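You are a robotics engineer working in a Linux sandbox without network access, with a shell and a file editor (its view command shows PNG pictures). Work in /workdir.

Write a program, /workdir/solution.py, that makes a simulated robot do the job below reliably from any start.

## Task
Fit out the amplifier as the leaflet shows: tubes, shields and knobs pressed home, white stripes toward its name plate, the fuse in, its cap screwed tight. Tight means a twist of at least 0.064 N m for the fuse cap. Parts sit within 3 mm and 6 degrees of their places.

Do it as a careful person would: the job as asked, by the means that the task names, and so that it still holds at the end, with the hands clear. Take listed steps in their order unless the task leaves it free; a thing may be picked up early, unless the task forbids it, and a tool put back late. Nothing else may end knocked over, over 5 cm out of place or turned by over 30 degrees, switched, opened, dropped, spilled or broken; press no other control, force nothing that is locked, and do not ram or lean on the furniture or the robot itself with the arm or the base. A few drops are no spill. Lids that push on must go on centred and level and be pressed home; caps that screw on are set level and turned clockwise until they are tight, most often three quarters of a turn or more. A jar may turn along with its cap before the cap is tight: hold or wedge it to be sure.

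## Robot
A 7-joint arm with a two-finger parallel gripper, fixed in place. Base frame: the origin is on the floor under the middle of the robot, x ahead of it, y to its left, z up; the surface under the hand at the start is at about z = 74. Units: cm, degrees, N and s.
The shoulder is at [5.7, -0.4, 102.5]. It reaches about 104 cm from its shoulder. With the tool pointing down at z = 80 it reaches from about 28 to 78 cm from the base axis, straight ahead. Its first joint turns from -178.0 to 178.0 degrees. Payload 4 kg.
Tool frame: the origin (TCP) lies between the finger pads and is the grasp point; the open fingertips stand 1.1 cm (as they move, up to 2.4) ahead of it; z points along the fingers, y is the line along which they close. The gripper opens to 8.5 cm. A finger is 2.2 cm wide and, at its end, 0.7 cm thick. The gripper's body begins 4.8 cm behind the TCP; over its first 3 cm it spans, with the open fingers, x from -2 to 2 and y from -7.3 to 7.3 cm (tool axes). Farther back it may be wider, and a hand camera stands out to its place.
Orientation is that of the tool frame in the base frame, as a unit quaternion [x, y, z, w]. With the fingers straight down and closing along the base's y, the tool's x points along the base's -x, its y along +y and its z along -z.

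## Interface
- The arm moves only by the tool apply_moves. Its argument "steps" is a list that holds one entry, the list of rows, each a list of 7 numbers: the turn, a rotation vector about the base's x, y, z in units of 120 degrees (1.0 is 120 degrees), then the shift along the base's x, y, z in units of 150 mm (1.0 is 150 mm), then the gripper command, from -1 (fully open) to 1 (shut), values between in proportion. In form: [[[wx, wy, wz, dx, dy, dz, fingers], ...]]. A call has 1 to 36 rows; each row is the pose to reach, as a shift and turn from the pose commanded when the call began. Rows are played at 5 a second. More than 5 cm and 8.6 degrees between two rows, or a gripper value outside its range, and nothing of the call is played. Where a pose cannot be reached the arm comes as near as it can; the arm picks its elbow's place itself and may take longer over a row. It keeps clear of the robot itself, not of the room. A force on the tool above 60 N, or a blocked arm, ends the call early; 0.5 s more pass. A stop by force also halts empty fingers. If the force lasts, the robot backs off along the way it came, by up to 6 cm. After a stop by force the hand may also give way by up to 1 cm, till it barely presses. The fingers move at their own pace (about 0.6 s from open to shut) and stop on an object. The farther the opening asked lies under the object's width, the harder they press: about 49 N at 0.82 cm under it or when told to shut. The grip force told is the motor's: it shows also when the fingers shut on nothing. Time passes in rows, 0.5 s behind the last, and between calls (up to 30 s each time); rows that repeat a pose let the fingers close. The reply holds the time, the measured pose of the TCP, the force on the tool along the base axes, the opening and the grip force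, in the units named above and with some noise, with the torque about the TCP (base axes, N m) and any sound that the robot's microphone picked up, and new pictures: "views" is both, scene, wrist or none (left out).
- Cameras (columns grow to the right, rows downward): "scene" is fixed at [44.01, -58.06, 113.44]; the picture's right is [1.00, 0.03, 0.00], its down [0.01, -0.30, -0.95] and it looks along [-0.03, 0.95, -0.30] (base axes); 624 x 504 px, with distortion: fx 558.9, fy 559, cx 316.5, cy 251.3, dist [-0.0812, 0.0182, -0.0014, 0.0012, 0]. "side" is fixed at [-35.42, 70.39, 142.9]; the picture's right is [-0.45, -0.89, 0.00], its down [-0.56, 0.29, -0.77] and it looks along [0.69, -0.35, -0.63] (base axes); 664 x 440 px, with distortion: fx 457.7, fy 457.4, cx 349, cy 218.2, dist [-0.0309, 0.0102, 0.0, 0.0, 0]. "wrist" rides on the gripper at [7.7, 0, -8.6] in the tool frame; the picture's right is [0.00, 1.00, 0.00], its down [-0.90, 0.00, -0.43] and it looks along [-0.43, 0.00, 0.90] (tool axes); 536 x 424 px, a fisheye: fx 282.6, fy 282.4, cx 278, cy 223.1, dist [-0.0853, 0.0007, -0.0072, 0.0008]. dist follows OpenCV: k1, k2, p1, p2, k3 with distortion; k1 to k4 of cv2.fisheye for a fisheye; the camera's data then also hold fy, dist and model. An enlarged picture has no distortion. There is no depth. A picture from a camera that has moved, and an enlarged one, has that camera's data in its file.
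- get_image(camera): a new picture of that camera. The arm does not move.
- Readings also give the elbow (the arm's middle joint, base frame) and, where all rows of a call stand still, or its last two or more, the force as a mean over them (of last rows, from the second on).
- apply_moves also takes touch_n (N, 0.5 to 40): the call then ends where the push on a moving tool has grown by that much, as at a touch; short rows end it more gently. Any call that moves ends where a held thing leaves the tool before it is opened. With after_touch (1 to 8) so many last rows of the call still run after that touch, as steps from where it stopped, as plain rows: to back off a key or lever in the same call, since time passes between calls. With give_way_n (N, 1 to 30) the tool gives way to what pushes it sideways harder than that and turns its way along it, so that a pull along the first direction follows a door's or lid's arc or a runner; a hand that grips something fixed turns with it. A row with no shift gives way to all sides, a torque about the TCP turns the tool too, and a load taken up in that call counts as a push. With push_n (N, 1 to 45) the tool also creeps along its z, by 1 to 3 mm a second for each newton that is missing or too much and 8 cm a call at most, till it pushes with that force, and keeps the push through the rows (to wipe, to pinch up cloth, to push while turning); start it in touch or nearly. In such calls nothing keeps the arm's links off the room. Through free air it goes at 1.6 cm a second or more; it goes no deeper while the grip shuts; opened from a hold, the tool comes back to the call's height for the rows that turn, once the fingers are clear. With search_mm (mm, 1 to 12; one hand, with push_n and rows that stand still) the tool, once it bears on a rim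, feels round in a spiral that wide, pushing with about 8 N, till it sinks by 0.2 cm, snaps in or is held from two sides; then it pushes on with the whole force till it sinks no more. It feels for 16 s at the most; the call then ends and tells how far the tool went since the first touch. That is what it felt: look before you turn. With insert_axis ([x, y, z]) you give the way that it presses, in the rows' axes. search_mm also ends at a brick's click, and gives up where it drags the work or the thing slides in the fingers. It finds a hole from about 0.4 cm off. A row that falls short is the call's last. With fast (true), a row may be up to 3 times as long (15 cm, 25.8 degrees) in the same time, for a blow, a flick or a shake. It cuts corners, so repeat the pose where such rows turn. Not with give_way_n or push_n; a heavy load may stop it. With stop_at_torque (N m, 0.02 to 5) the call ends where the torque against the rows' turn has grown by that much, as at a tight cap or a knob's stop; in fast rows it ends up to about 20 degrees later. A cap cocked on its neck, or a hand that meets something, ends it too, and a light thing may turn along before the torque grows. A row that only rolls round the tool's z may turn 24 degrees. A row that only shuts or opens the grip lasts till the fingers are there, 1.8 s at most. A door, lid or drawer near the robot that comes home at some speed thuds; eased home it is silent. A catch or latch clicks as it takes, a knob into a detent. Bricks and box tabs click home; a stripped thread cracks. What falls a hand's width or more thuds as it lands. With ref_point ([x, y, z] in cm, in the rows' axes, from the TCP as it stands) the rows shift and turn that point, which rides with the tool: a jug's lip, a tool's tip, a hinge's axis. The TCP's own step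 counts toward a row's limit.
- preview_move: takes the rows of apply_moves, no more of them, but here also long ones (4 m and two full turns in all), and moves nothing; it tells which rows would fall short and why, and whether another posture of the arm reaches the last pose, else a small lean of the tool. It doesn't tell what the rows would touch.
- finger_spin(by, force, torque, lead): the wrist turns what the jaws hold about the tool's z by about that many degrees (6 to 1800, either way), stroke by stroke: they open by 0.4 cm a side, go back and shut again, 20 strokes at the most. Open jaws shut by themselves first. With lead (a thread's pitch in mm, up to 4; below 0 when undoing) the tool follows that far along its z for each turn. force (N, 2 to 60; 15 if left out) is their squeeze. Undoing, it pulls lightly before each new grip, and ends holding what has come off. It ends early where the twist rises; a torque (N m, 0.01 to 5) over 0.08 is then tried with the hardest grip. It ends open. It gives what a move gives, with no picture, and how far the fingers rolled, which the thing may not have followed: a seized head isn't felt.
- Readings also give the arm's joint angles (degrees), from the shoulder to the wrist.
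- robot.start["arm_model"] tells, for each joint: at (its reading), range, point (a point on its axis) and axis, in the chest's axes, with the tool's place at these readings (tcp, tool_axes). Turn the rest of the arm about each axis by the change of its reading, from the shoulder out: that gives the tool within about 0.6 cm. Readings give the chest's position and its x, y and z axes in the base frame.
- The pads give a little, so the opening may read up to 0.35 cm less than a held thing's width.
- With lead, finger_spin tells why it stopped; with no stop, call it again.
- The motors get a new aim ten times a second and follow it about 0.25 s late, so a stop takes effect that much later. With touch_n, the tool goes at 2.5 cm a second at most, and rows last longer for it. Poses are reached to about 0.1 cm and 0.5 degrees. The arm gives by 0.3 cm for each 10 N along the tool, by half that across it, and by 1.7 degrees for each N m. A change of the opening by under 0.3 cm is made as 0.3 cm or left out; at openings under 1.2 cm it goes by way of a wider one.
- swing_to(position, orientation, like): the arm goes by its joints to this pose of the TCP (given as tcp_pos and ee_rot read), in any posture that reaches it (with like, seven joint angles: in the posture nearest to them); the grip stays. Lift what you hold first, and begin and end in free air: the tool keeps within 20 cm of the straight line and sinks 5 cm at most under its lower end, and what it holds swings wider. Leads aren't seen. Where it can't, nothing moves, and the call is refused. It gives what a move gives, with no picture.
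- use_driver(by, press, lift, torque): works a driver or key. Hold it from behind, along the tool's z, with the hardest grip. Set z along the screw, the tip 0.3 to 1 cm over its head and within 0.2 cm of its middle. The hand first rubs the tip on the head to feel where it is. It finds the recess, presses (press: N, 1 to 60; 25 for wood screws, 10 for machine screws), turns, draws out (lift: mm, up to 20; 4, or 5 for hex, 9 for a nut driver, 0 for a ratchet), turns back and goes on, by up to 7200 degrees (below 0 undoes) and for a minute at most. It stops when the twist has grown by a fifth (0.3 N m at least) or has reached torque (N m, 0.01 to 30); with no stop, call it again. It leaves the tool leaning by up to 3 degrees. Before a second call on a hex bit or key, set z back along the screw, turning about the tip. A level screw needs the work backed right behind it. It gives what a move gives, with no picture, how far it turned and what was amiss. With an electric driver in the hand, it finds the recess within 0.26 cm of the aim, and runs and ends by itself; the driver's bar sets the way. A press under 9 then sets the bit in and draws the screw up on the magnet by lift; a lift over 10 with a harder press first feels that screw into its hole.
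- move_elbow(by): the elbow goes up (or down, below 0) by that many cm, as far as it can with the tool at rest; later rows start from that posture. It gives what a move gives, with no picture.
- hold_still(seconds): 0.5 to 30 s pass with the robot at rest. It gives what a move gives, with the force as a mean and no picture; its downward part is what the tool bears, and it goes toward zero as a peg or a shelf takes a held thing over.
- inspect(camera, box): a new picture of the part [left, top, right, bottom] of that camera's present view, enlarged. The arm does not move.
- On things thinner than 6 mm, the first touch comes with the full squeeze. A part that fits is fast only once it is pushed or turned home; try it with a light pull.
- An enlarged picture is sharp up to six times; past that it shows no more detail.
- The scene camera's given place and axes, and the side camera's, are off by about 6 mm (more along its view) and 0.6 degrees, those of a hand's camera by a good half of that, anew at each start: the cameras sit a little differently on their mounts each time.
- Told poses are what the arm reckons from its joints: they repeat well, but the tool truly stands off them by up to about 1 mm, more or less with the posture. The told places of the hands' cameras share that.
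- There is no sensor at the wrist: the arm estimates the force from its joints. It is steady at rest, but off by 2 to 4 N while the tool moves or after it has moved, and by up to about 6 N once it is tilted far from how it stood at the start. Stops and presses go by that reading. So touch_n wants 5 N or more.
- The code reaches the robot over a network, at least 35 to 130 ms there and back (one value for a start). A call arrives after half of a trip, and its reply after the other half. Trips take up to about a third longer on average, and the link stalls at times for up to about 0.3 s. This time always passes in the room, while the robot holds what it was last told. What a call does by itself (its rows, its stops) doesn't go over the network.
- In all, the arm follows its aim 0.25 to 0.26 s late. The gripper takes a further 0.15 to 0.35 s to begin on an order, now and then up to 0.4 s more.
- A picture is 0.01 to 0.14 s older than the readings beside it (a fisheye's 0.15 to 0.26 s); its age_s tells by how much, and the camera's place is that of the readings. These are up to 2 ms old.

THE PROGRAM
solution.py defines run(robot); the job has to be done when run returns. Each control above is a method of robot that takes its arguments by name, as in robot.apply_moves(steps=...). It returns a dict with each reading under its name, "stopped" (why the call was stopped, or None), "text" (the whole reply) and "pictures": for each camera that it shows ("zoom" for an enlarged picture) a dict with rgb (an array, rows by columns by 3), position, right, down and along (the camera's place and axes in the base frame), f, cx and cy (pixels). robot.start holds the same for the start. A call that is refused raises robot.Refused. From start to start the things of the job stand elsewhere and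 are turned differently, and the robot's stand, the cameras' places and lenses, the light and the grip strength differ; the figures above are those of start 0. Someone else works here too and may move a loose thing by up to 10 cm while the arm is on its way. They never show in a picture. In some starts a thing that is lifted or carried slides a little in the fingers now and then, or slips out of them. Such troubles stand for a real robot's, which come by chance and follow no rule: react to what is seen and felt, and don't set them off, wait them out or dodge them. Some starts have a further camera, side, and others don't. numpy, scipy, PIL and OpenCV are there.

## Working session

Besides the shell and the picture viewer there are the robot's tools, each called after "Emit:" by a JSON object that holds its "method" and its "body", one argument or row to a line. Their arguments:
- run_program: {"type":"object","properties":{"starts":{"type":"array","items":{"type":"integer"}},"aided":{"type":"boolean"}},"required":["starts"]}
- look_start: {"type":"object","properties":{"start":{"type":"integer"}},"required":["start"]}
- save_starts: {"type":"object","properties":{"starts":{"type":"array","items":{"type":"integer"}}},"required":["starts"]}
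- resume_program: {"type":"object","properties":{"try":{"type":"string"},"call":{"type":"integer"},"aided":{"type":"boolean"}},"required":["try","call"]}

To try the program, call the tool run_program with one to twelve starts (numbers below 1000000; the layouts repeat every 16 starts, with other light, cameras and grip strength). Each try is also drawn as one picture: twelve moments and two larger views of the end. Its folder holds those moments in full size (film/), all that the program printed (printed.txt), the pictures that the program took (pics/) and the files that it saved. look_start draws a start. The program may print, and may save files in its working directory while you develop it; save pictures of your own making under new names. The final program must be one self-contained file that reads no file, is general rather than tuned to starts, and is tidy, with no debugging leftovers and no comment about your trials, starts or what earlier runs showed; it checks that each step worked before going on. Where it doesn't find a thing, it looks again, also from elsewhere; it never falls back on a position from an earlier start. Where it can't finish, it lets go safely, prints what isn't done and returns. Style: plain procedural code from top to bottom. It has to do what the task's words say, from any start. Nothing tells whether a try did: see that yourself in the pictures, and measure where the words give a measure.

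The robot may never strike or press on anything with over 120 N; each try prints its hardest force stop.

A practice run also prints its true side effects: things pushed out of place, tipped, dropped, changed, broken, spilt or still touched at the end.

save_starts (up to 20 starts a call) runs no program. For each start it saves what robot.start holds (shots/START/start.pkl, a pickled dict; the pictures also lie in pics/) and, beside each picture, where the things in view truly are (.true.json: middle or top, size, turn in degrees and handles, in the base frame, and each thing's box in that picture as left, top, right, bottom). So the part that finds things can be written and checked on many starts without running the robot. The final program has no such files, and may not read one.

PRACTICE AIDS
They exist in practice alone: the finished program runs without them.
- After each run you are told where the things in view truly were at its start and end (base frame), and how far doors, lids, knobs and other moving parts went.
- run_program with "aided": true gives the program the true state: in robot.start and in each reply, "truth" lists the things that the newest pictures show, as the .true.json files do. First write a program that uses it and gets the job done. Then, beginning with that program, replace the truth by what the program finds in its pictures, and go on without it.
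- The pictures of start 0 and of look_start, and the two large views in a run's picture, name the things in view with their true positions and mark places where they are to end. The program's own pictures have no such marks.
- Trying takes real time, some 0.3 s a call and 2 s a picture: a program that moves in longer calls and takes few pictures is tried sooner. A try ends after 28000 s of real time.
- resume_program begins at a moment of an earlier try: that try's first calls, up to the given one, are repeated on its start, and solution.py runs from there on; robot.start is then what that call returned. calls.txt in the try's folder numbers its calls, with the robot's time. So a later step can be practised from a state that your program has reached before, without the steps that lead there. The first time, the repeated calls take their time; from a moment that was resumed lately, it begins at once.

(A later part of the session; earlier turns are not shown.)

```bash
cd /workdir && ls && cat build.sh && wc -l src/*.py dev/*.py
```

```text
__pycache__
build.sh
dev
mont.py
pics
runs
shots
solution.py
src
start0
tmp
#!/bin/bash
# build.sh [extra dev files]  -> solution.py
cd /workdir; cat src/*.py "$@" > solution.py; python3 -m py_compile solution.py
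    20 src/00_head.py
    87 src/10_geometry.py
    48 src/20_kinematics.py
   101 src/30_shapes.py
   132 src/35_world.py
   164 src/40_motion.py
   261 src/50_vision.py
   129 src/55_amplifier.py
   286 src/60_parts.py
    47 src/65_stripes.py
   174 src/70_planning.py
   189 src/80_handling.py
   141 src/85_fitting.py
    40 src/90_main.py
    15 dev/chk_stock.py
    66 dev/common.py
    31 dev/exp1.py
    51 dev/exp2.py
    34 dev/exp3.py
    32 dev/exp4.py
    14 dev/exp5.py
    66 dev/off.py
    19 dev/quick.py
     7 dev/stock.py
    26 dev/survey.py
    13 dev/torque.py
    15 dev/truths.py
  2208 total
```

```bash
cd /workdir && cat src/00_head.py src/10_geometry.py src/20_kinematics.py src/30_shapes.py
```

```text
"""Fits out the tube amplifier in the order of its leaflet.

The hand camera finds the amplifier and is calibrated on its sockets. Every part is found by fitting its
outline to pictures, stood upright first if it lies, taken from above, measured in the hand, pressed or
screwed home, and checked in place. Lengths are in cm, angles in degrees, poses are 4 x 4 matrices.
"""
from contextlib import contextmanager, suppress
from types import SimpleNamespace

import cv2
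import numpy as np
from scipy import ndimage
from scipy.optimize import least_squares
from scipy.spatial.transform import Rotation


class Trouble(Exception):
    """A step did not work out; the message says how."""


# ---------------------------------------------------------------- geometry

EX, EY, EZ = np.eye(3)


def unit(v):
    v = np.asarray(v, float)
    return v / np.maximum(np.linalg.norm(v, axis=-1, keepdims=True), 1e-12)


def pose(rotation=np.eye(3), position=(0, 0, 0)):
    """One 4 x 4 pose, or a stack of them."""
    rotation, position = np.asarray(rotation, float), np.asarray(position, float)
    result = np.zeros(np.broadcast_shapes(rotation.shape[:-2], position.shape[:-1]) + (4, 4))
    result[..., :3, :3], result[..., :3, 3], result[..., 3, 3] = rotation, position, 1
    return result


def shift(vector):
    return pose(position=vector)


def turn(axis, degrees=1.0):
    """The pose that turns about an axis through the origin."""
    vector = np.asarray(axis, float) * np.radians(degrees)[..., None]
    return pose(Rotation.from_rotvec(vector.reshape(-1, 3)).as_matrix().reshape(vector.shape + (3,)))


def inverse(frame):
    rotation = np.swapaxes(frame[..., :3, :3], -1, -2)
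    return pose(rotation, -(rotation @ frame[..., :3, 3:])[..., 0])


def place(frame, points):
    """Points of a frame (or of each frame of a stack) in its parent's axes."""
    points = np.asarray(points, float)
    if points.ndim == 1:
        return frame[..., :3, :3] @ points + frame[..., :3, 3]
    return points @ np.swapaxes(frame[..., :3, :3], -1, -2) + frame[..., None, :3, 3]


def twist(step):
    """The pose for a small step: three shifts in cm, then three turns in degrees."""
    return shift(step[:3]) @ turn(step[3:])


def turn_between(first, second):
    """The rotation vector in degrees that takes the first orientation to the second."""
    change = second[..., :3, :3] @ np.swapaxes(first[..., :3, :3], -1, -2)
    return Rotation.from_matrix(change.reshape(-1, 3, 3)).as_rotvec(degrees=True).reshape(change.shape[:-1])


def angle(first, second):
    return np.degrees(np.arccos(np.clip(np.sum(unit(first) * unit(second), axis=-1), -1, 1)))


def bearing(vector):
    return np.degrees(np.arctan2(vector[..., 1], vector[..., 0]))


def wrapped(degrees):
    return (degrees + 180) % 360 - 180


def ring(degrees):
    """Level unit vectors with these bearings."""
    radians = np.radians(degrees)
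    return np.stack([np.cos(radians), np.sin(radians), np.zeros_like(radians)], axis=-1)


def grid(*ranges):
    """All combinations of the given values, one to a row."""
    return np.stack(np.meshgrid(*ranges, indexing="ij"), axis=-1).reshape(-1, len(ranges)).astype(float)


def distance(first, second):
    return np.linalg.norm(first[..., :3, 3] - second[..., :3, 3], axis=-1)


def between(first, second, step=3.0, step_degrees=6.0):
    """Poses along the straight way from the first pose (left out) to the second."""
    rotation = turn_between(first, second)
    count = int(np.ceil(max(distance(first, second) / step, np.linalg.norm(rotation) / step_degrees, 1)))
    share = np.arange(1, count + 1)[:, None] / count
    return pose((turn(rotation * share) @ first)[:, :3, :3], first[:3, 3] + share * (second - first)[:3, 3])


# ---------------------------------------------------------------- the arm's joints

JOINT_MARGIN = np.array([10, 10, 10, 12, 12, 7, 14])
FINGERS_DOWN = turn(EY, 180)


def arm_chain(job, joints):
    """For a stack of joint angles: the tool's poses, and each joint's point and axis."""
    model = job.arm
    frame = np.tile(job.chest, (len(joints), 1, 1))
    points, axes = [], []
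    for index, (point, axis) in enumerate(zip(model["point"], unit(model["axis"]))):
        points.append(place(frame, point))
        axes.append(frame[:, :3, :3] @ axis)
        frame = frame @ shift(point) @ turn(axis, joints[:, index] - model["at"][index]) @ shift(-point)
    return frame @ pose(model["tool_axes"].T, model["tcp"]), np.stack(points, 1), np.stack(axes, 1)


def solve_joints(job, targets, joints):
    """Joint angles near the given ones for each target pose, and whether they reach it well inside their ranges."""
    joints = np.array(np.broadcast_to(joints, (len(targets), 7)), float)
    ease = np.array([1, 1, 0.25, 1, 1, 1, 1])
    for _ in range(16):
        tools, points, axes = arm_chain(job, joints)
        error = np.hstack([(targets - tools)[:, :3, 3] / 30, np.radians(turn_between(tools, targets))])
        jacobian = np.concatenate([np.cross(axes, tools[:, None, :3, 3] - points) / 30, axes], axis=2) * ease[:, None]
        normal = np.swapaxes(jacobian, 1, 2) @ jacobian + 0.002 * np.eye(6)
        step = np.degrees(jacobian @ np.linalg.solve(normal, error[..., None]))[..., 0] * ease
        joints = wrapped(joints + step * np.minimum(1, 35 / (np.abs(step).max(axis=1, keepdims=True) + 1e-9)))
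    low, high = job.arm["range"].T
    inside = np.all((joints > low + JOINT_MARGIN) & (joints < high - JOINT_MARGIN), axis=1)
    return joints, inside & (np.abs(error).max(axis=1) < 0.004)


def postures(job, targets):
    """Elbow-up joint angles for each target pose, and a cost that is infinite out of reach."""
    wrists = place(targets, [0, 0, -31]) - place(job.chest, job.arm["point"][1])
    joints = np.tile([0.0, 35, 0, 80, 0, 65, 0], (len(targets), 1))
    joints[:, 0] = bearing(wrists)
    tools = arm_chain(job, joints)[0]
    joints[:, 6] = -np.sum(turn_between(tools, targets) * tools[:, :3, 2], axis=1)
    joints, reached = solve_joints(job, targets, joints)
    strain = (np.maximum(np.abs(joints[:, 6]) - 130, 0) / 30 + np.maximum(30 - joints[:, 3], 0) / 15
              + np.maximum(25 - joints[:, 5], 0) / 12 + np.maximum(joints[:, 5] - 100, 0) / 10
              + np.maximum(np.abs(joints[:, 4]) - 70, 0) / 40)
    return joints, np.where(reached & (joints[:, 5] > 8), strain, np.inf)


# ---------------------------------------------------------------- the things and their sizes

# The amplifier's frame lies on the floor under the middle of the chassis; the name plate faces its -y.
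TABLE_TOP, BOARD_TOP, BLOCK_TOP, RACK_TOP, CHASSIS_TOP = 74.0, 75.2, 76.4, 76.6, 80.2
SURFACES = [((-200, 200), (-200, 200), TABLE_TOP), ((-36, 36), (-14, 14), BOARD_TOP), ((30, 33), (-9, -6), BLOCK_TOP),
            ((-34.5, -22), (-11, 11), RACK_TOP), ((-17, 17), (-10, 10), CHASSIS_TOP)]
BIG_SOCKETS = [(x, 5.5, 81.4) for x in (-5.2, 0.0, 5.2)]
SMALL_SOCKETS = [(x, -1.8, 81.1) for x in (-5.5, 0.0, 5.5)]
FUSE_HOLDER = (-12.45, -5.0, 82.0)
SHAFTS = [(7.0, -7.2, 81.75), (13.5, -7.2, 81.75)]
BIG_HOLES = [(-31.5, y, RACK_TOP) for y in (-7.5, 0.0, 7.5)]
SMALL_HOLES = [(-24.5, y, RACK_TOP) for y in (-7.5, 0.0, 7.5)]
FUSE_HOLES = [(31.5, -7.5, BLOCK_TOP)]
LEAFLET_FACE = np.array([[-21, 0, 74.4], [21, 0, 74.4], [21, 15, 100.4], [-21, 15, 100.4]])
BASKET_RIM = np.array([[-12.4, -15.4, 83], [12.4, -15.4, 83], [12.4, 15.4, 83], [-12.4, 15.4, 83]])


def round_shape(hull, rims, sides=None, opaque=None, paint=(), stripe=None, **more):
    """A thing that is round about its z axis, made of pieces (foot, head, radius at foot, radius at head).

    hull: the room it takes; rims: the circles (height, radius) that it shows; sides: the pieces whose sides
    show; opaque: the pieces that hide others; paint: pieces with their colour.
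    """
    sides = sides or hull
    return SimpleNamespace(hull=hull, rims=np.array(rims), sides=sides, opaque=np.array(opaque or sides), paint=paint,
                           length=hull[-1][1], radius=max(max(piece[2:]) for piece in hull), stripe=stripe,
                           stripe_seen=False, **more)


def stripe_along(corners, width):
    """A stripe on a part's -y side through these corners (radius, height): its points, directions and normals."""
    corners = np.array([[0, -radius, height] for radius, height in corners])
    points = np.vstack([np.linspace(start, end, 13)[2:-2] for start, end in zip(corners, corners[1:])])
    directions = np.repeat(unit(np.diff(corners, axis=0)), 9, axis=0)
    return SimpleNamespace(points=points, directions=directions, normals=np.cross(EX, directions), width=width)


def big_tube(length, upper_disc, shoulder, crown, colour):
    base, cone = (1.0, 2.98, 1.58, 1.58), (shoulder, crown, 1.57, 1.13)
    return round_shape(
        hull=[(0, 1.0, 0.98, 0.98), (1.0, shoulder + 0.3, 1.6, 1.6), (shoulder + 0.3, length, 1.3, 1.3)],
        rims=[(1.0, 1.58), (2.98, 1.58), (3.73, 1.355), (upper_disc, 1.355), (crown - 0.07, 1.1)],
        sides=[base, (3.5, shoulder, 1.58, 1.58), cone],
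        opaque=[(0, 1.0, 0.9, 0.9), base, (3.65, 3.73, 1.35, 1.35), (3.73, upper_disc, 0.7, 0.7),
                (upper_disc - 0.08, upper_disc, 1.35, 1.35), (shoulder - 0.1, crown - 0.07, 1.45, 1.1)],
        paint=[(base, colour)], width=3.16, grip=(1.0, shoulder), holes=BIG_HOLES, sink=1.0, seat=80.4,
        stripe=stripe_along([(1.62, 1.1), (1.62, 2.88)], 0.4))


# A part's origin is the middle of its foot, and its stripe faces its -y. grip: between which
# heights it may be held; holes: where it can stand, sink: how deep; seat: its foot's height when it is home.
SHAPES = {
    "rectifier": big_tube(8.1, 6.8, 7.08, 7.82, "red"),
    "power tube": big_tube(9.9, 7.59, 8.42, 9.52, "black"),
    "small tube": round_shape(
        hull=[(0, 0.7, 0.65, 0.65), (0.7, 5.6, 1.05, 1.05)],
        rims=[(0.7, 1.05), (1.1, 1.05), (1.85, 0.89), (4.0, 0.89), (4.68, 0.9), (5.36, 0.72)],
        sides=[(0.7, 4.68, 1.05, 1.05), (4.68, 5.36, 0.9, 0.72)],
        opaque=[(0, 0.7, 0.6, 0.6), (0.7, 1.1, 1.05, 1.05), (1.77, 1.85, 0.89, 0.89), (1.85, 4.0, 0.5, 0.5),
                (3.92, 4.0, 0.89, 0.89), (4.68, 5.36, 0.9, 0.72)],
        width=2.1, grip=(1.4, 4.7), holes=SMALL_HOLES, sink=0.7, seat=80.4),
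    "shield": round_shape(
        hull=[(0, 6.4, 1.44, 1.44)], rims=[(0, 1.3), (0, 1.44), (1.1, 1.47), (6.4, 1.44), (6.4, 0.49)],
        paint=[((0, 6.4, 1.44, 1.44), "metal")], width=2.88, grip=(1.3, 6.4), holes=[], sink=0.0, seat=80.2),
    "fuse": round_shape(
        hull=[(0, 3.2, 0.315, 0.315)], rims=[(height, 0.315) for height in (0, 0.6, 2.6, 3.2)],
        opaque=[(0, 0.6, 0.315, 0.315), (2.6, 3.2, 0.315, 0.315)],
        width=0.63, grip=(0.0, 3.2), holes=FUSE_HOLES, sink=1.2, seat=80.2),
    "fuse cap": round_shape(
        hull=[(0, 1.15, 1.15, 1.15), (1.15, 3.0, 1.19, 1.19)], rims=[(0, 0.81), (0, 1.15), (2.96, 1.14), (3.0, 0.825)],
        opaque=[(0, 2.96, 1.15, 1.15)],
        paint=[((0, 3.0, 1.15, 1.15), "black"), ((3.0, 3.01, 0.8, 0.0), "yellow"), ((-0.01, 0, 0.0, 1.1), "black")],
        width=2.36, grip=(0.2, 3.0), holes=[], sink=0.0, seat=80.8),
    "knob": round_shape(
        hull=[(0, 0.42, 1.24, 1.24), (0.42, 1.83, 1.06, 1.05)], rims=[(0, 0.33), (0, 1.24), (0.42, 1.24), (1.83, 1.03)],
        paint=[((0.42, 1.83, 1.06, 1.05), "black"), ((1.83, 1.84, 1.0, 0.1), "black"), ((-0.01, 0, 0.1, 1.2), "black")],
        width=2.12, grip=(0.5, 1.8), holes=[], sink=0.0, seat=80.5,
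        stripe=stripe_along([(1.09, 0.42), (1.09, 1.86), (0.08, 1.86)], 0.24)),
}

# Fittings have their origin at their top.
BIG_SOCKET = round_shape(hull=[(-1.2, 0, 1.653, 1.653)], rims=[(0, 1.653), (0, 1.06)])
SMALL_SOCKET = round_shape(hull=[(-0.9, 0, 1.223, 1.223)], rims=[(0, 1.223), (0, 0.73)])
HOLDER = round_shape(hull=[(-1.8, -1.45, 1.1, 1.1), (-1.45, 0, 0.68, 0.68)], rims=[(-1.8, 1.1), (-1.45, 1.1), (0, 0.68), (0, 0.46)])
SHAFT = round_shape(hull=[(-1.55, -1.35, 0.6, 0.6), (-1.35, 0, 0.3, 0.3)], rims=[(-1.35, 0.295)], sides=[(-1.35, -0.25, 0.295, 0.295)])
FITTINGS = ([(BIG_SOCKET, spot) for spot in BIG_SOCKETS] + [(SMALL_SOCKET, spot) for spot in SMALL_SOCKETS]
            + [(HOLDER, FUSE_HOLDER)] + [(SHAFT, spot) for spot in SHAFTS])

# The leaflet's steps: the kind of part and the fitting that it goes to.
STEPS = ([("rectifier", FITTINGS[0])] + [("power tube", fitting) for fitting in FITTINGS[1:3]]
         + [(kind, fitting) for kind in ("small tube", "shield") for fitting in FITTINGS[3:6]]
         + [("fuse", FITTINGS[6]), ("fuse cap", FITTINGS[6])] + [("knob", fitting) for fitting in FITTINGS[7:]])
CAP_TRAVEL, CAP_PITCH, CAP_TORQUE = 0.45, 1.5, 0.12  # cm of thread, mm a turn, N m
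WORK_AREA = ((-53.5, -20.5), (54.0, 25.0))
CLEAR_MATCH, SURE_MATCH, FAINT_MATCH = 0.5, 0.38, 0.25

# The hand camera's place on the tool, as its readings give it.
CAMERA_MOUNT = pose(np.array([[0, 1, 0], [-0.9026, 0, -0.4305], [-0.4305, 0, 0.9026]]).T, (7.7, 0, -8.63))
FULL_OPENING = 8.5
```

```bash
cd /workdir && cat src/35_world.py src/40_motion.py src/50_vision.py | head -c 29500
```

```text
# ---------------------------------------------------------------- obstacles

def box(frame, *spans):
    """An obstacle (pose of its middle, half sizes, whether it is round) from its spans along x, y and z."""
    low, high = np.sort(np.array(spans, float)).T
    return frame @ shift((low + high) / 2), (high - low) / 2, False


def drum(frame, radius, heights):
    return box(frame, (-radius, radius), (-radius, radius), heights)[:2] + (True,)


def hull_drums(shape, frame):
    return [drum(frame, max(lower, upper), (foot, head)) for foot, head, lower, upper in shape.hull]


def fixed_things(job):
    found = [box(job.amp, xs, ys, (0, top)) for xs, ys, top in SURFACES] + job.bystanders
    for side in (-1, 1):
        found.append(box(job.amp, (9.3 * side, 16.1 * side), (3.7, 7.7), (CHASSIS_TOP, 87.2)))
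        found.append(box(job.amp, (9.8 * side, 15.6 * side), (2.2, 9.2), (CHASSIS_TOP, 86.8)))
    for shape, spot in FITTINGS:
        found += hull_drums(shape, job.amp @ shift(spot))
    return found


def obstacles(job, without=()):
    """All that is known to be in the room, apart from the given parts and the one in the hand."""
    column = [drum(shift(place(job.chest, job.arm["point"][0]) * [1, 1, 0]), 9.0, (0, 110))]
    found = column if job.amp is None else column + fixed_things(job)
    for part in job.parts:
        if part is not job.held and not any(part is other for other in without):
            found += hull_drums(part.shape, part.pose)
    return found


def clearance(things, points, margins=0.0, cap=3.0):
    """For each row of points (rows x points x 3), the least room left between its points and the things."""
    flat = points.reshape(-1, 3).astype(np.float32)
    margins = np.broadcast_to(margins, points.shape[:-1]).ravel()
    room = np.full(len(flat), cap, np.float32)
    for frame, half, is_round in things:
        extent = np.abs(frame[:3, :3]) @ half + cap
        near = np.flatnonzero(flat[:, 2] - margins < frame[2, 3] + extent[2])
        for axis in (0, 1):
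            near = near[np.abs(flat[near, axis] - frame[axis, 3]) - margins[near] < extent[axis]]
        local = np.abs(place(inverse(frame), flat[near]))
        if is_round:
            local, half = np.column_stack([np.hypot(local[:, 0], local[:, 1]), local[:, 2]]), half[1:]
        beyond = local - half
        gap = np.linalg.norm(np.maximum(beyond, 0), axis=1) + np.minimum(beyond.max(axis=1), 0)
        room[near] = np.minimum(room[near], gap - margins[near])
    return room.reshape(points.shape[:-1]).min(axis=-1)


def ray_spans(things, starts, rays, shrink=0.0):
    """Where each ray enters and leaves each thing, in lengths of the ray (things x rays); a miss leaves first."""
    frames = inverse(np.array([thing[0] for thing in things]))
    half = np.array([thing[1] for thing in things])[:, None] - shrink
    is_round = np.array([thing[2] for thing in things])
    starts = place(frames, np.broadcast_to(starts, rays.shape))
    rays = rays @ np.swapaxes(frames[:, :3, :3], 1, 2) + 1e-9
    middle, reach = -starts / rays, half / np.abs(rays)
    flat_starts, flat_rays = starts[is_round, :, :2], rays[is_round, :, :2]
    pace = np.sum(flat_rays ** 2, axis=-1)
    closest = -np.sum(flat_starts * flat_rays, axis=-1) / pace
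    inside = (half[is_round, :, 0] ** 2 - np.sum((flat_starts + closest[..., None] * flat_rays) ** 2, axis=-1)) / pace
    middle[is_round, :, :2] = closest[..., None]
    reach[is_round, :, :2] = (np.sign(inside) * np.sqrt(np.abs(inside)))[..., None]
    return (middle - reach).max(axis=-1), (middle + reach).min(axis=-1)


def out_of_sight(things, points, eye):
    enter, leave = ray_spans(things, points, eye - points, shrink=0.06)
    return np.any((enter < leave) & (leave > 0) & (enter < 1), axis=0)


def surface_height(job, points):
    """The height of the surface under each point."""
    x, y, _ = np.moveaxis(place(inverse(job.amp), points), -1, 0)
    height = np.zeros(x.shape)
    for (left, right), (front, back), top in SURFACES:
        height[(x > left) & (x < right) & (y > front) & (y < back)] = top
    return height


def fingertip_reach(opening):
    """How far the fingertips stand ahead of the TCP at this opening."""
    return np.sqrt(5.75 ** 2 - (opening / 2 - 0.57) ** 2) - 3.3


def hand_boxes(opening, tool=np.eye(4)):
    """The fingers from their tips back (four boxes each), then the palm and what is mounted on the hand."""
    tip, inner = fingertip_reach(opening), opening / 2
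    found = []
    for width, outer, heights in ((1.1, inner + 0.75, (tip - 0.8, tip)), (1.1, inner + 1.35, (tip - 4.2, tip - 0.7)),
                                  (1.5, inner + 3.2, (tip - 5.6, tip - 4.1)), (1.95, inner / 2 + 5.3, (-8.6, tip - 5.6))):
        found += [box(tool, (-width, width), (side * inner, side * outer), heights) for side in (-1, 1)]
    return found + [box(tool, (-2, 2), (-2, 2), (-9, -4.8)), box(tool, (-5.3, -3), (-1.7, 1.7), (-11.8, -8.1)),
                    box(tool, (6.5, 9.8), (-1.3, 1.3), (-14.1, -8.3)), box(tool, (3, 7.8), (-4.5, 4.5), (-16.4, -14.1))]


def hand_points(opening):
    """Points all over the hand and wrist in the tool's frame, and the room that each needs."""
    points, margins = [], []
    for index, (frame, half, _) in enumerate(hand_boxes(opening)):
        spacing, margin = (0.56, 0.0) if index < 2 else (0.85, 0.1) if index < 4 else (1.5, 0.35) if index < 9 else (1.7, 0.7)
        lattice = grid(*[np.linspace(-1, 1, int(np.ceil(2 * size / spacing)) + 1) for size in half])
        lattice = lattice[np.abs(lattice).max(axis=1) == 1]
        points.append(place(frame, lattice * half))
        margins.append(np.full(len(lattice), margin))
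    points.append(np.outer([-11.5, -14, -17, -20, -24, -28, -31], EZ))
    margins.append([4.6, 4.6, 4.8, 5.0, 5.5, 6.0, 7.0])
    return np.vstack(points), np.concatenate(margins)


def hull_points(shape):
    """Points all over a part, in its own frame."""
    return np.vstack([ring(np.arange(0, 360, 30)) * max(lower, upper) + height * EZ
                      for foot, head, lower, upper in shape.hull
                      for height in np.linspace(foot, head, int(head - foot) + 2)])


def hand_clearance(job, tools, opening, things):
    """The room round the hand, with the part that it holds, at each of the tool's poses."""
    points, margins = hand_points(opening)
    if job.held:
        carried = place(job.in_hand, hull_points(job.held.shape))
        points, margins = np.vstack([points, carried]), np.concatenate([margins, np.zeros(len(carried))])
    return clearance(things + job.unexplored, place(tools, points), margins)


# ---------------------------------------------------------------- moving

def tool_pose(job):
    return pose(Rotation.from_quat(job.reading["ee_rot"]).as_matrix(), job.reading["tcp_pos"])


@contextmanager
def attempt(job):
    """Lets the work go on after a step that fails, and keeps in mind whether it did."""
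    try:
        yield
        job.troubled = False
    except (Trouble, job.robot.Refused) as trouble:
        print(f"Setback: {trouble}.")
        log(job, "TROUBLE", trouble)
        job.troubled = True


def lose(job, part, point, message):
    """Strikes the part from the list, to be sought again round the point."""
    job.parts = [other for other in job.parts if other is not part]
    job.held, job.lost_near = None, point
    raise Trouble(message)


def note(job, reading, aim=None):
    """Keeps a reading, its sounds, and the pose that the arm now aims at: where it stands, unless it got to the given one."""
    job.reading, job.at_rest = reading, False
    job.heard += "".join(line for line in reading["text"].splitlines() if line.startswith("heard"))
    tool = tool_pose(job)
    arrived = (aim is not None and not reading["stopped"] and distance(aim, tool) < 0.25
               and np.linalg.norm(turn_between(aim, tool)) < 1.2)
    job.aim = aim if arrived else tool
    log(job, "text", reading["text"].splitlines()[10:]) if job.held and (reading["stopped"] and "as much as" not in reading["stopped"] or "thud" in reading["text"]) else None
    if job.held and reading["finger_gap"] < 0.4 * job.held.shape.width:
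        lose(job, job.held, tool[:3, 3], f"the {job.held.kind} slipped out of the fingers")
    return arrived


def rest(job):
    """Lets the arm come to rest, if it has just moved."""
    if not job.at_rest:
        note(job, job.robot.hold_still(seconds=0.6), job.aim)
        job.aim, job.at_rest = job.aim if distance(job.aim, tool_pose(job)) < 0.13 else tool_pose(job), True


def play(job, poses, opening=None, **options):
    """Moves the tool through the poses, one to a row; tells whether it got to the last."""
    job.opening = job.opening if opening is None else opening
    fingers = float(np.clip(1 - 2 * job.opening / FULL_OPENING, -1, 1))
    while len(poses):
        count = min(36, int(np.argmax(np.append(np.linalg.norm(turn_between(job.aim, poses), axis=1) > 110, True))))
        now, poses = poses[:count], poses[count:]
        rows = np.column_stack([turn_between(job.aim, now) / 120, (now - job.aim)[:, :3, 3] / 15, np.full(count, fingers)])
        reading = job.robot.apply_moves(steps=[rows.tolist()], views="none", **options)
        if not note(job, reading, now[-1]):
            return False
    return True


def glide(job, *targets, step=3.5, **options):
    """Moves the tool along straight lines through the targets."""
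    corners = [job.aim, *targets]
    return play(job, np.concatenate([between(first, second, step, 2.2 * step)
                                     for first, second in zip(corners, corners[1:])]), **options)


def set_fingers(job, opening):
    if opening != job.opening:
        play(job, job.aim[None], opening)


def push(job, force, rows, **options):
    """Pushes straight down with this force for so many rows."""
    play(job, np.array([job.aim] * rows), push_n=force, insert_axis=[0, 0, -1], **options)
    job.aim = tool_pose(job)


def swing(job, target, joints):
    """Goes to the target by the arm's joints, in two halves if the whole is refused."""
    quaternion = Rotation.from_matrix(target[:3, :3]).as_quat()
    try:
        return note(job, job.robot.swing_to(position=target[:3, 3].tolist(), orientation=quaternion.tolist(),
                                            like=joints.tolist()), target)
    except job.robot.Refused:
        start = np.array(job.reading["joint angles"])
        if np.abs(joints - start).max() < 30:
            return glide(job, target)
        halfway = (start + joints) / 2
        return swing(job, arm_chain(job, halfway[None])[0][0], halfway) and swing(job, target, joints)


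def raised(job, tool, joints, height):
    """The pose that much higher, drawn toward the robot as far as its reach needs, with its joint angles."""
    inward = unit((place(job.chest, job.arm["point"][1]) - tool[:3, 3]) * [1, 1, 0])
    poses = shift(height * (EZ + np.outer([0, 0.3, 0.6, 1.0], inward))) @ tool
    solved, reached = solve_joints(job, poses, joints)
    return (poses[np.argmax(reached)], solved[np.argmax(reached)]) if reached.any() else (tool, joints)


def plan_way(job, target, joints):
    """The lowest way to the target with room all along it: straight up, across, and straight down.

    Returns the two upper corners and the joint angles to swing to between them (None: go straight), or None.
    """
    things, opening = obstacles(job), job.reading["finger_gap"]
    strays = [box(np.eye(4), (-200, 200), (-200, 200), (0, BOARD_TOP + 2.6))] if distance(job.aim, target) > 4 else []
    start = np.array(job.reading["joint angles"])
    ends = hand_clearance(job, np.array([job.aim, target]), opening, things)
    best = (-np.inf, None)
    for level in sorted({min(job.aim[2, 3], target[2, 3]), max(job.aim[2, 3], target[2, 3]), *range(84, 116, 4)}):
        if level < min(job.aim[2, 3], target[2, 3]):
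            continue
        first, first_joints = raised(job, job.aim, start, max(level - job.aim[2, 3], 0))
        last, last_joints = raised(job, target, joints, max(level - target[2, 3], 0))
        change = np.abs(last_joints - first_joints).max()
        straight = change < 35 and abs(first_joints[2]) < 20
        if straight:
            across = between(first, last, 1.5, 4)
        else:
            across = arm_chain(job, np.linspace(first_joints, last_joints, int(change / 2.5) + 2))[0]
        legs = [between(job.aim, first, 1.0), across, between(last, target, 1.0)]
        wanted = [min(1.0, ends[0] - 0.1), min(1.0, *ends) - 0.1 if straight else 1.8, min(1.0, ends[1] - 0.1)]
        spare = min(hand_clearance(job, leg, opening, things + strays * (leg is across)).min() - room
                    for leg, room in zip(legs, wanted))
        if spare > best[0]:
            best = (spare, (first, last, None if straight else last_joints))
        if spare >= 0:
            break
    return best[1] if best[0] > -0.7 else None


def aloft(job, heading):
    """A pose high over the table, near the robot."""
    shoulder = place(job.chest, job.arm["point"][1])
    return shift(shoulder * [1, 1, 0] + 42 * ring(heading) + 108 * EZ) @ turn(EZ, heading + 180) @ FINGERS_DOWN


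def travel(job, target, detour=True):
    """Takes the tool to the target, clear of all that is known."""
    joints, strain = postures(job, target[None])
    for _ in range(3 if np.isfinite(strain[0]) else 0):
        way = plan_way(job, target, joints[0])
        if way is None and detour:
            travel(job, aloft(job, bearing(job.aim[:3, 3])), detour=False)
            way, detour = plan_way(job, target, joints[0]), False
        if way is None:
            break
        first, last, swing_joints = way
        if swing_joints is None:
            arrived = glide(job, *[corner for corner in (first, last)
                                   if min(distance(corner, job.aim), distance(corner, target)) > 0.01], target)
        else:
            arrived = ((distance(job.aim, first) < 0.01 or glide(job, first)) and swing(job, last, swing_joints)
                       and (distance(last, target) < 0.01 or glide(job, target)))
        if arrived:
            return
        log(job, "short", np.round(distance(job.aim, target), 2), np.round(turn_between(job.aim, target), 1), job.reading["text"].splitlines()[-1])
        if job.reading["stopped"]:
            raise Trouble(f"the arm stopped on its way ({job.reading['stopped']})")
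    job.refused.append(target)
    raise Trouble("the hand found no way to a pose")


# ---------------------------------------------------------------- pictures

def read_picture(job, picture):
    """A picture of the hand camera with its told pose and its edge field."""
    rgb = picture["rgb"].astype(np.float32)
    tone = cv2.GaussianBlur(np.sqrt(rgb + 8), (0, 0), 1.25)
    detail = 1.5 * (tone - cv2.GaussianBlur(tone, (0, 0), 3.0))
    across, down = (cv2.Sobel(detail, cv2.CV_32F, *order, scale=1 / 8) for order in ((1, 0), (0, 1)))
    power = np.sum(across ** 2 + down ** 2, axis=2)
    faint = max(2.4 * np.sqrt(np.percentile(power, 35)), 0.045)
    field = np.dstack([np.sum(across ** 2 - down ** 2, axis=2), 2 * np.sum(across * down, axis=2)])
    axes = Rotation.from_matrix(np.array([picture[name] for name in ("right", "down", "along")]).T).as_matrix()
    return SimpleNamespace(rgb=rgb, tone=tone, faint=faint, fields={0: field / (power + faint ** 2)[..., None]},
                           told=pose(axes, picture["position"]), opening=job.reading["finger_gap"],
                           focus=np.array([picture["f"], picture.get("fy", picture["f"])]),
                           centre=np.array([picture["cx"], picture["cy"]]), fisheye=picture.get("dist"))


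def camera_pose(job, shot):
    return shot.told @ job.camera_error


def shot_tool(shot):
    """Where the tool stood when the picture was taken."""
    return shot.told @ inverse(CAMERA_MOUNT)


def project(shot, points):
    """Pixels of points given in the camera's axes."""
    if shot.fisheye is None:
        return points[..., :2] / np.maximum(points[..., 2:], 0.1) * shot.focus + shot.centre
    slant = np.arctan2(np.linalg.norm(points[..., :2], axis=-1), points[..., 2])
    bent = slant * np.polyval([*shot.fisheye[::-1], 1], slant ** 2)
    return unit(points[..., :2]) * bent[..., None] * shot.focus + shot.centre


def sample(image, pixels):
    """The image's values at these pixels (any array of them); zero outside it."""
    flat = np.ascontiguousarray(pixels, np.float32).reshape(-1, 2)
    padded = np.zeros((len(flat) // 1024 + 1, 1024, 2), np.float32)
    padded.reshape(-1, 2)[:len(flat)] = flat
    values = cv2.remap(image, padded, None, cv2.INTER_LINEAR)
    return values.reshape((-1,) + image.shape[2:])[:len(flat)].reshape(pixels.shape[:-1] + image.shape[2:])


def in_picture(shot, pixels, border=3):
    return np.all((pixels > border) & (pixels < np.array(shot.rgb.shape[1::-1]) - 1 - border), axis=-1)


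def snap(job, point, size):
    """An enlarged picture of the hand camera that shows a ball of this radius round the point."""
    rest(job)
    local = place(inverse(job.aim @ CAMERA_MOUNT @ job.camera_error), point)
    rim = local + size * unit(np.cross(local, ring(np.arange(0, 360, 45))))
    pixels = project(job.lens, rim)
    middle, half = (pixels.max(0) + pixels.min(0)) / 2, np.maximum(np.ptp(pixels, axis=0) / 2, 42)
    limit = np.array(job.lens.rgb.shape[1::-1])
    corners = np.concatenate([np.clip(middle - half, 0, limit - 40), np.clip(middle + half, 40, limit)])
    reply = job.robot.inspect(camera="wrist", box=[int(round(value)) for value in corners])
    watch(job, reply)
    return read_picture(job, reply["pictures"]["zoom"])


def view_candidates(job, point, reach):
    """Tool poses that have the point in the free part of the hand camera's view, and the ways to their cameras."""
    outward = bearing(point - place(job.chest, job.arm["point"][1]))
    leans = np.vstack([[0, 0], grid(outward + np.arange(0, 360, 60), [16, 32])])
    tools = (turn(ring(leans[:, 0] + 90), -leans[:, 1])[:, None]
             @ turn(EZ, outward + 180 + np.arange(-150, 151, 30)) @ FINGERS_DOWN).reshape(-1, 4, 4)
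    tools = np.concatenate([tools, pose(job.aim[:3, :3])[None]])
    sights = unit(np.array([[0, -0.1, 1], [0, -0.45, 1], [-0.38, -0.25, 1], [0.38, -0.25, 1]]))
    tools, sights = np.repeat(tools, len(sights), axis=0), np.tile(sights, (len(tools), 1))
    cameras = tools @ CAMERA_MOUNT
    ways = -(cameras[:, :3, :3] @ sights[..., None])[..., 0]
    return shift(point + reach * ways - cameras[:, :3, 3]) @ tools, ways


def look_at(job, point, size, reach, wanted=EZ, earlier=(), without=(), eagerness=1.0):
    """Goes where the hand camera sees the point, from near the wanted side and not as in the earlier shots."""
    tools, ways = view_candidates(job, point, reach)
    joints, cost = postures(job, tools)
    cost = cost + eagerness * angle(ways, wanted) / 20 + np.abs(joints - job.reading["joint angles"]).max(axis=1) / 70
    for shot in earlier:
        cost += np.maximum(34 - angle(ways, shot.told[:3, 3] - point), 0) / 4
    things, screens = obstacles(job), obstacles(job, without)
    probes = point + np.vstack([[0, 0, 0.3], ring(np.arange(0, 360, 60)) * min(0.4 * size, 1.5) + 0.3 * EZ])
    order = np.argsort(cost)[:min(np.isfinite(cost).sum(), 200)]
    cost[order] += [6 * out_of_sight(screens, probes, point + reach * way).mean() for way in ways[order]]
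    for index in order[np.argsort(cost[order])]:
        if (hand_clearance(job, tools[index:index + 1], job.reading["finger_gap"], things)[0] > 2.0
                and plan_way(job, tools[index], joints[index])):
            travel(job, tools[index])
            return snap(job, point, size)
    if reach > 44:
        raise Trouble("no place to look from")
    travel(job, aloft(job, bearing(job.aim[:3, 3])))
    return look_at(job, point, size, reach + 6, wanted, earlier, without, eagerness)


# ---------------------------------------------------------------- fitting outlines to pictures

def self_hidden(shape, points, eye):
    """Which points the shape's own opaque pieces hide from the eye, all in the shape's frame."""
    foot, head, lower, upper = shape.opaque.T[:, :, None]
    rays = eye - points
    ends = (np.stack([foot + 0.01, head - 0.01]) - points[:, 2]) / (rays[:, 2] + 1e-9)
    enter, leave = np.maximum(ends.min(axis=0), 0), np.minimum(ends.max(axis=0), 1)
    closest = -np.sum(points[:, :2] * rays[:, :2], axis=1) / (np.sum(rays[:, :2] ** 2, axis=1) + 1e-9)
    spots = points + np.stack([enter, leave, np.clip(closest, enter, leave)])[..., None] * rays
    radius = lower + (upper - lower) * (spots[..., 2] - foot) / (head - foot)
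    return np.any((enter < leave) & (np.hypot(spots[..., 0], spots[..., 1]) < radius - 0.02), axis=(0, 1))


def round_outline(shape, eye, spacing):
    """Points on the edges that a round shape shows to the eye, and the edges' directions there."""
    points, directions = [], []
    for height, radius in shape.rims:
        spokes = ring(np.linspace(0, 360, int(2 * np.pi * radius / spacing) + 4, endpoint=False))
        points.append(spokes * radius + height * EZ)
        directions.append(spokes[:, [1, 0, 2]] * [-1, 1, 0])
    for foot, head, lower, upper in shape.sides:
        taper = (upper - lower) / (head - foot)
        cosine = (lower + taper * (eye[2] - foot)) / max(np.hypot(eye[0], eye[1]), 1e-6)
        if abs(cosine) < 1:
            count = int((head - foot) * np.hypot(*unit(eye - foot * EZ)[:2]) / spacing) + 1
            heights = foot + (np.arange(count)[:, None] + 0.5) / count * (head - foot)
            for spoke in ring(bearing(eye) + np.degrees(np.arccos(cosine)) * np.array([-1, 1])):
                points.append(spoke * (lower + taper * (heights - foot)) + heights * EZ)
                directions.append(np.tile(unit(spoke * taper + EZ), (count, 1)))
    if shape.stripe_seen:
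        facing = np.sum(shape.stripe.normals * unit(eye - shape.stripe.points), axis=1) > 0.25
        points += [shape.stripe.points[facing] + side * shape.stripe.width * EX for side in (-0.5, 0.5)]
        directions += [shape.stripe.directions[facing]] * 2
    points, directions = np.vstack(points), np.vstack(directions)
    shown = ~self_hidden(shape, points, eye)
    return points[shown], directions[shown]


def polygon_outline(corners, spacing):
    """Points along the sides of a closed polygon, and the sides' directions."""
    points, directions = [], []
    for start, end in zip(corners, np.roll(corners, -1, axis=0)):
        count = int(np.linalg.norm(end - start) / spacing) + 1
        points.append(start + (np.arange(count)[:, None] + 0.5) / count * (end - start))
        directions.append(np.tile(unit(end - start), (count, 1)))
    return np.vstack(points), np.vstack(directions)


def in_view(job, shot, points, screens, border=3):
    """Which points of the room lie in the picture, hidden neither by the screens nor by the fingers."""
    camera = camera_pose(job, shot)
    shown = in_picture(shot, project(shot, place(inverse(camera), points)), border)
    if shown.any():
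        fingers = hand_boxes(shot.opening, shot_tool(shot))[:9]
        fingers = [(frame, half + 0.1, is_round) for frame, half, is_round in fingers]
        shown[shown] = ~out_of_sight([*screens, *fingers], points[shown], camera[:3, 3])
    return shown


def drawn(shot, points, directions):
    """Pixels and edge normals of outline points given in the camera's axes."""
    pixels = project(shot, points)
    along = unit(project(shot, points + 0.01 * directions) - pixels)
    return pixels, along[..., ::-1] * [1, -1]


def edge_match(shot, pixels, normals, blur=0):
    """From -1 to 1 for each pixel: how clearly an edge with that normal passes within about blur pixels."""
    if blur not in shot.fields:
        shot.fields[blur] = cv2.GaussianBlur(shot.fields[0], (0, 0), blur)
    field = sample(shot.fields[blur], pixels)
    return field[..., 0] * (normals[..., 0] ** 2 - normals[..., 1] ** 2) + field[..., 1] * 2 * normals.prod(axis=-1)


def nearest_edges(shot, pixels, normals, width):
    """How far along each normal the most likely edge lies, within width pixels, and how clear it is."""
    steps = np.arange(-width - 1, width + 2)
    lines = pixels[:, None] + steps[:, None] * normals[:, None]
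    sideways = 1.5 * normals[:, None, ::-1] * [1, -1]
    profile = sum(sample(shot.tone, lines + side * sideways) for side in (-1, 0, 1)) / 3
    slope = np.linalg.norm(profile[:, 2:] - profile[:, :-2], axis=2) / 2
    before, here, after = slope[:, :-2], slope[:, 1:-1], slope[:, 2:]
    clear = here ** 2 / (here ** 2 + shot.faint ** 2) * (here >= before) * (here >= after)
    clear *= in_picture(shot, lines[:, :1]) & in_picture(shot, lines[:, -1:])
    best = (np.arange(len(pixels)), np.argmax(clear * here ** 0.3 * np.exp(-(steps[2:-2] / width) ** 2), axis=1))
    between_pixels = 0.5 * (before - after)[best] / np.minimum((before + after - 2 * here)[best], -1e-6)
    return steps[2:-2][best[1]] + np.clip(between_pixels, -1, 1), clear[best]


def fit_outline(shots, outline, placing, spread, reaches, first=0.0):
    """Finds the values that lay a model's outline on the pictures' edges.

    placing(values) gives the model's pose in each shot's camera, outline(shot, pose) its visible edge points;
    spread is how far each value is expected to stray from zero, reaches how far to seek edges, round by round.
    """
    spread = np.asarray(spread, float)
    values = np.zeros(len(spread)) + first
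    for reach in reaches:
        frames = placing(values)
        nudged = np.array([placing(values + 0.001 * row) for row in np.eye(len(spread))])
        slopes, gaps, weights = [], [], []
        for index, (shot, frame) in enumerate(zip(shots, frames)):
            points, directions = outline(shot, frame)
            if len(points) < 5:
                continue
            seen = place(frame, points)
            scale = shot.focus[0] / np.median(seen[:, 2])
            pixels, normals = drawn(shot, seen, directions @ frame[:3, :3].T)
            offsets, clear = nearest_edges(shot, pixels, normals, max(3, int(reach * scale)))
            moved = project(shot, place(nudged[:, index], points)) - pixels
            slopes.append(np.sum(moved * normals, axis=2).T / 0.001 / scale)
            gaps.append(offsets / scale)
            weights.append(clear)
        if not slopes:
            break
        slopes, gaps, weights = np.vstack(slopes), np.concatenate(gaps), np.concatenate(weights)
        step = np.zeros(len(spread))
        for tolerance in reach * np.array([1.0, 0.6, 0.4, 0.3, 0.25]):
            trust = weights / (1 + ((gaps - slopes @ step) / tolerance) ** 2) ** 2 / (0.03 + 0.5 * reach) ** 2
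            step = np.linalg.solve(slopes.T @ (trust[:, None] * slopes) + np.diag(spread ** -2),
                                   slopes.T @ (trust * gaps) - values / spread ** 2)
        values = values + step
    return values


def best_slide(shot, outline, frame, span):
    """The shift across the view, up to span each way, that lays the outline best on the picture's edges."""
    points, directions = outline(shot, frame)
    if len(points) < 5:
        return np.zeros(3)
    seen = place(frame, points)
    pixels, normals = drawn(shot, seen, directions @ frame[:3, :3].T)
    scale = shot.focus[0] / np.median(seen[:, 2])
    slides = grid(*[np.linspace(-span, span, 2 * int(span * scale / 3) + 3)] * 2)
    matches = edge_match(shot, pixels + scale * slides[:, None], normals, blur=1.5).mean(axis=1)
    return shot.told[:3, :3] @ np.append(slides[np.argmax(matches)], 0)


def outline_matches(shots, outline, frames):
    """The edge match of each visible outline point, for the model at these poses in the shots' cameras."""
    matches = [np.zeros(0)]
    for shot, frame in zip(shots, frames):
        points, directions = outline(shot, frame)
        if len(points):
            matches.append(edge_match(shot, *drawn(shot, place(frame, points), directions @ frame[:3, :3].T)))
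    return np.concatenate(matches)


def visible_outline(job, edges, screens):
    """An outline for fit_outline from edges(eye), without what is hidden or outside the picture."""
    def outline(shot, frame):
        points, directions = edges(inverse(frame)[:3, 3])
        shown = in_view(job, shot, place(camera_pose(job, shot) @ frame, points), screens)
        return points[shown], directions[shown]
    return outline


def in_cameras(job, shots, frame):
    return np.array([inverse(camera_pose(job, shot)) @ frame for shot in shots])
```

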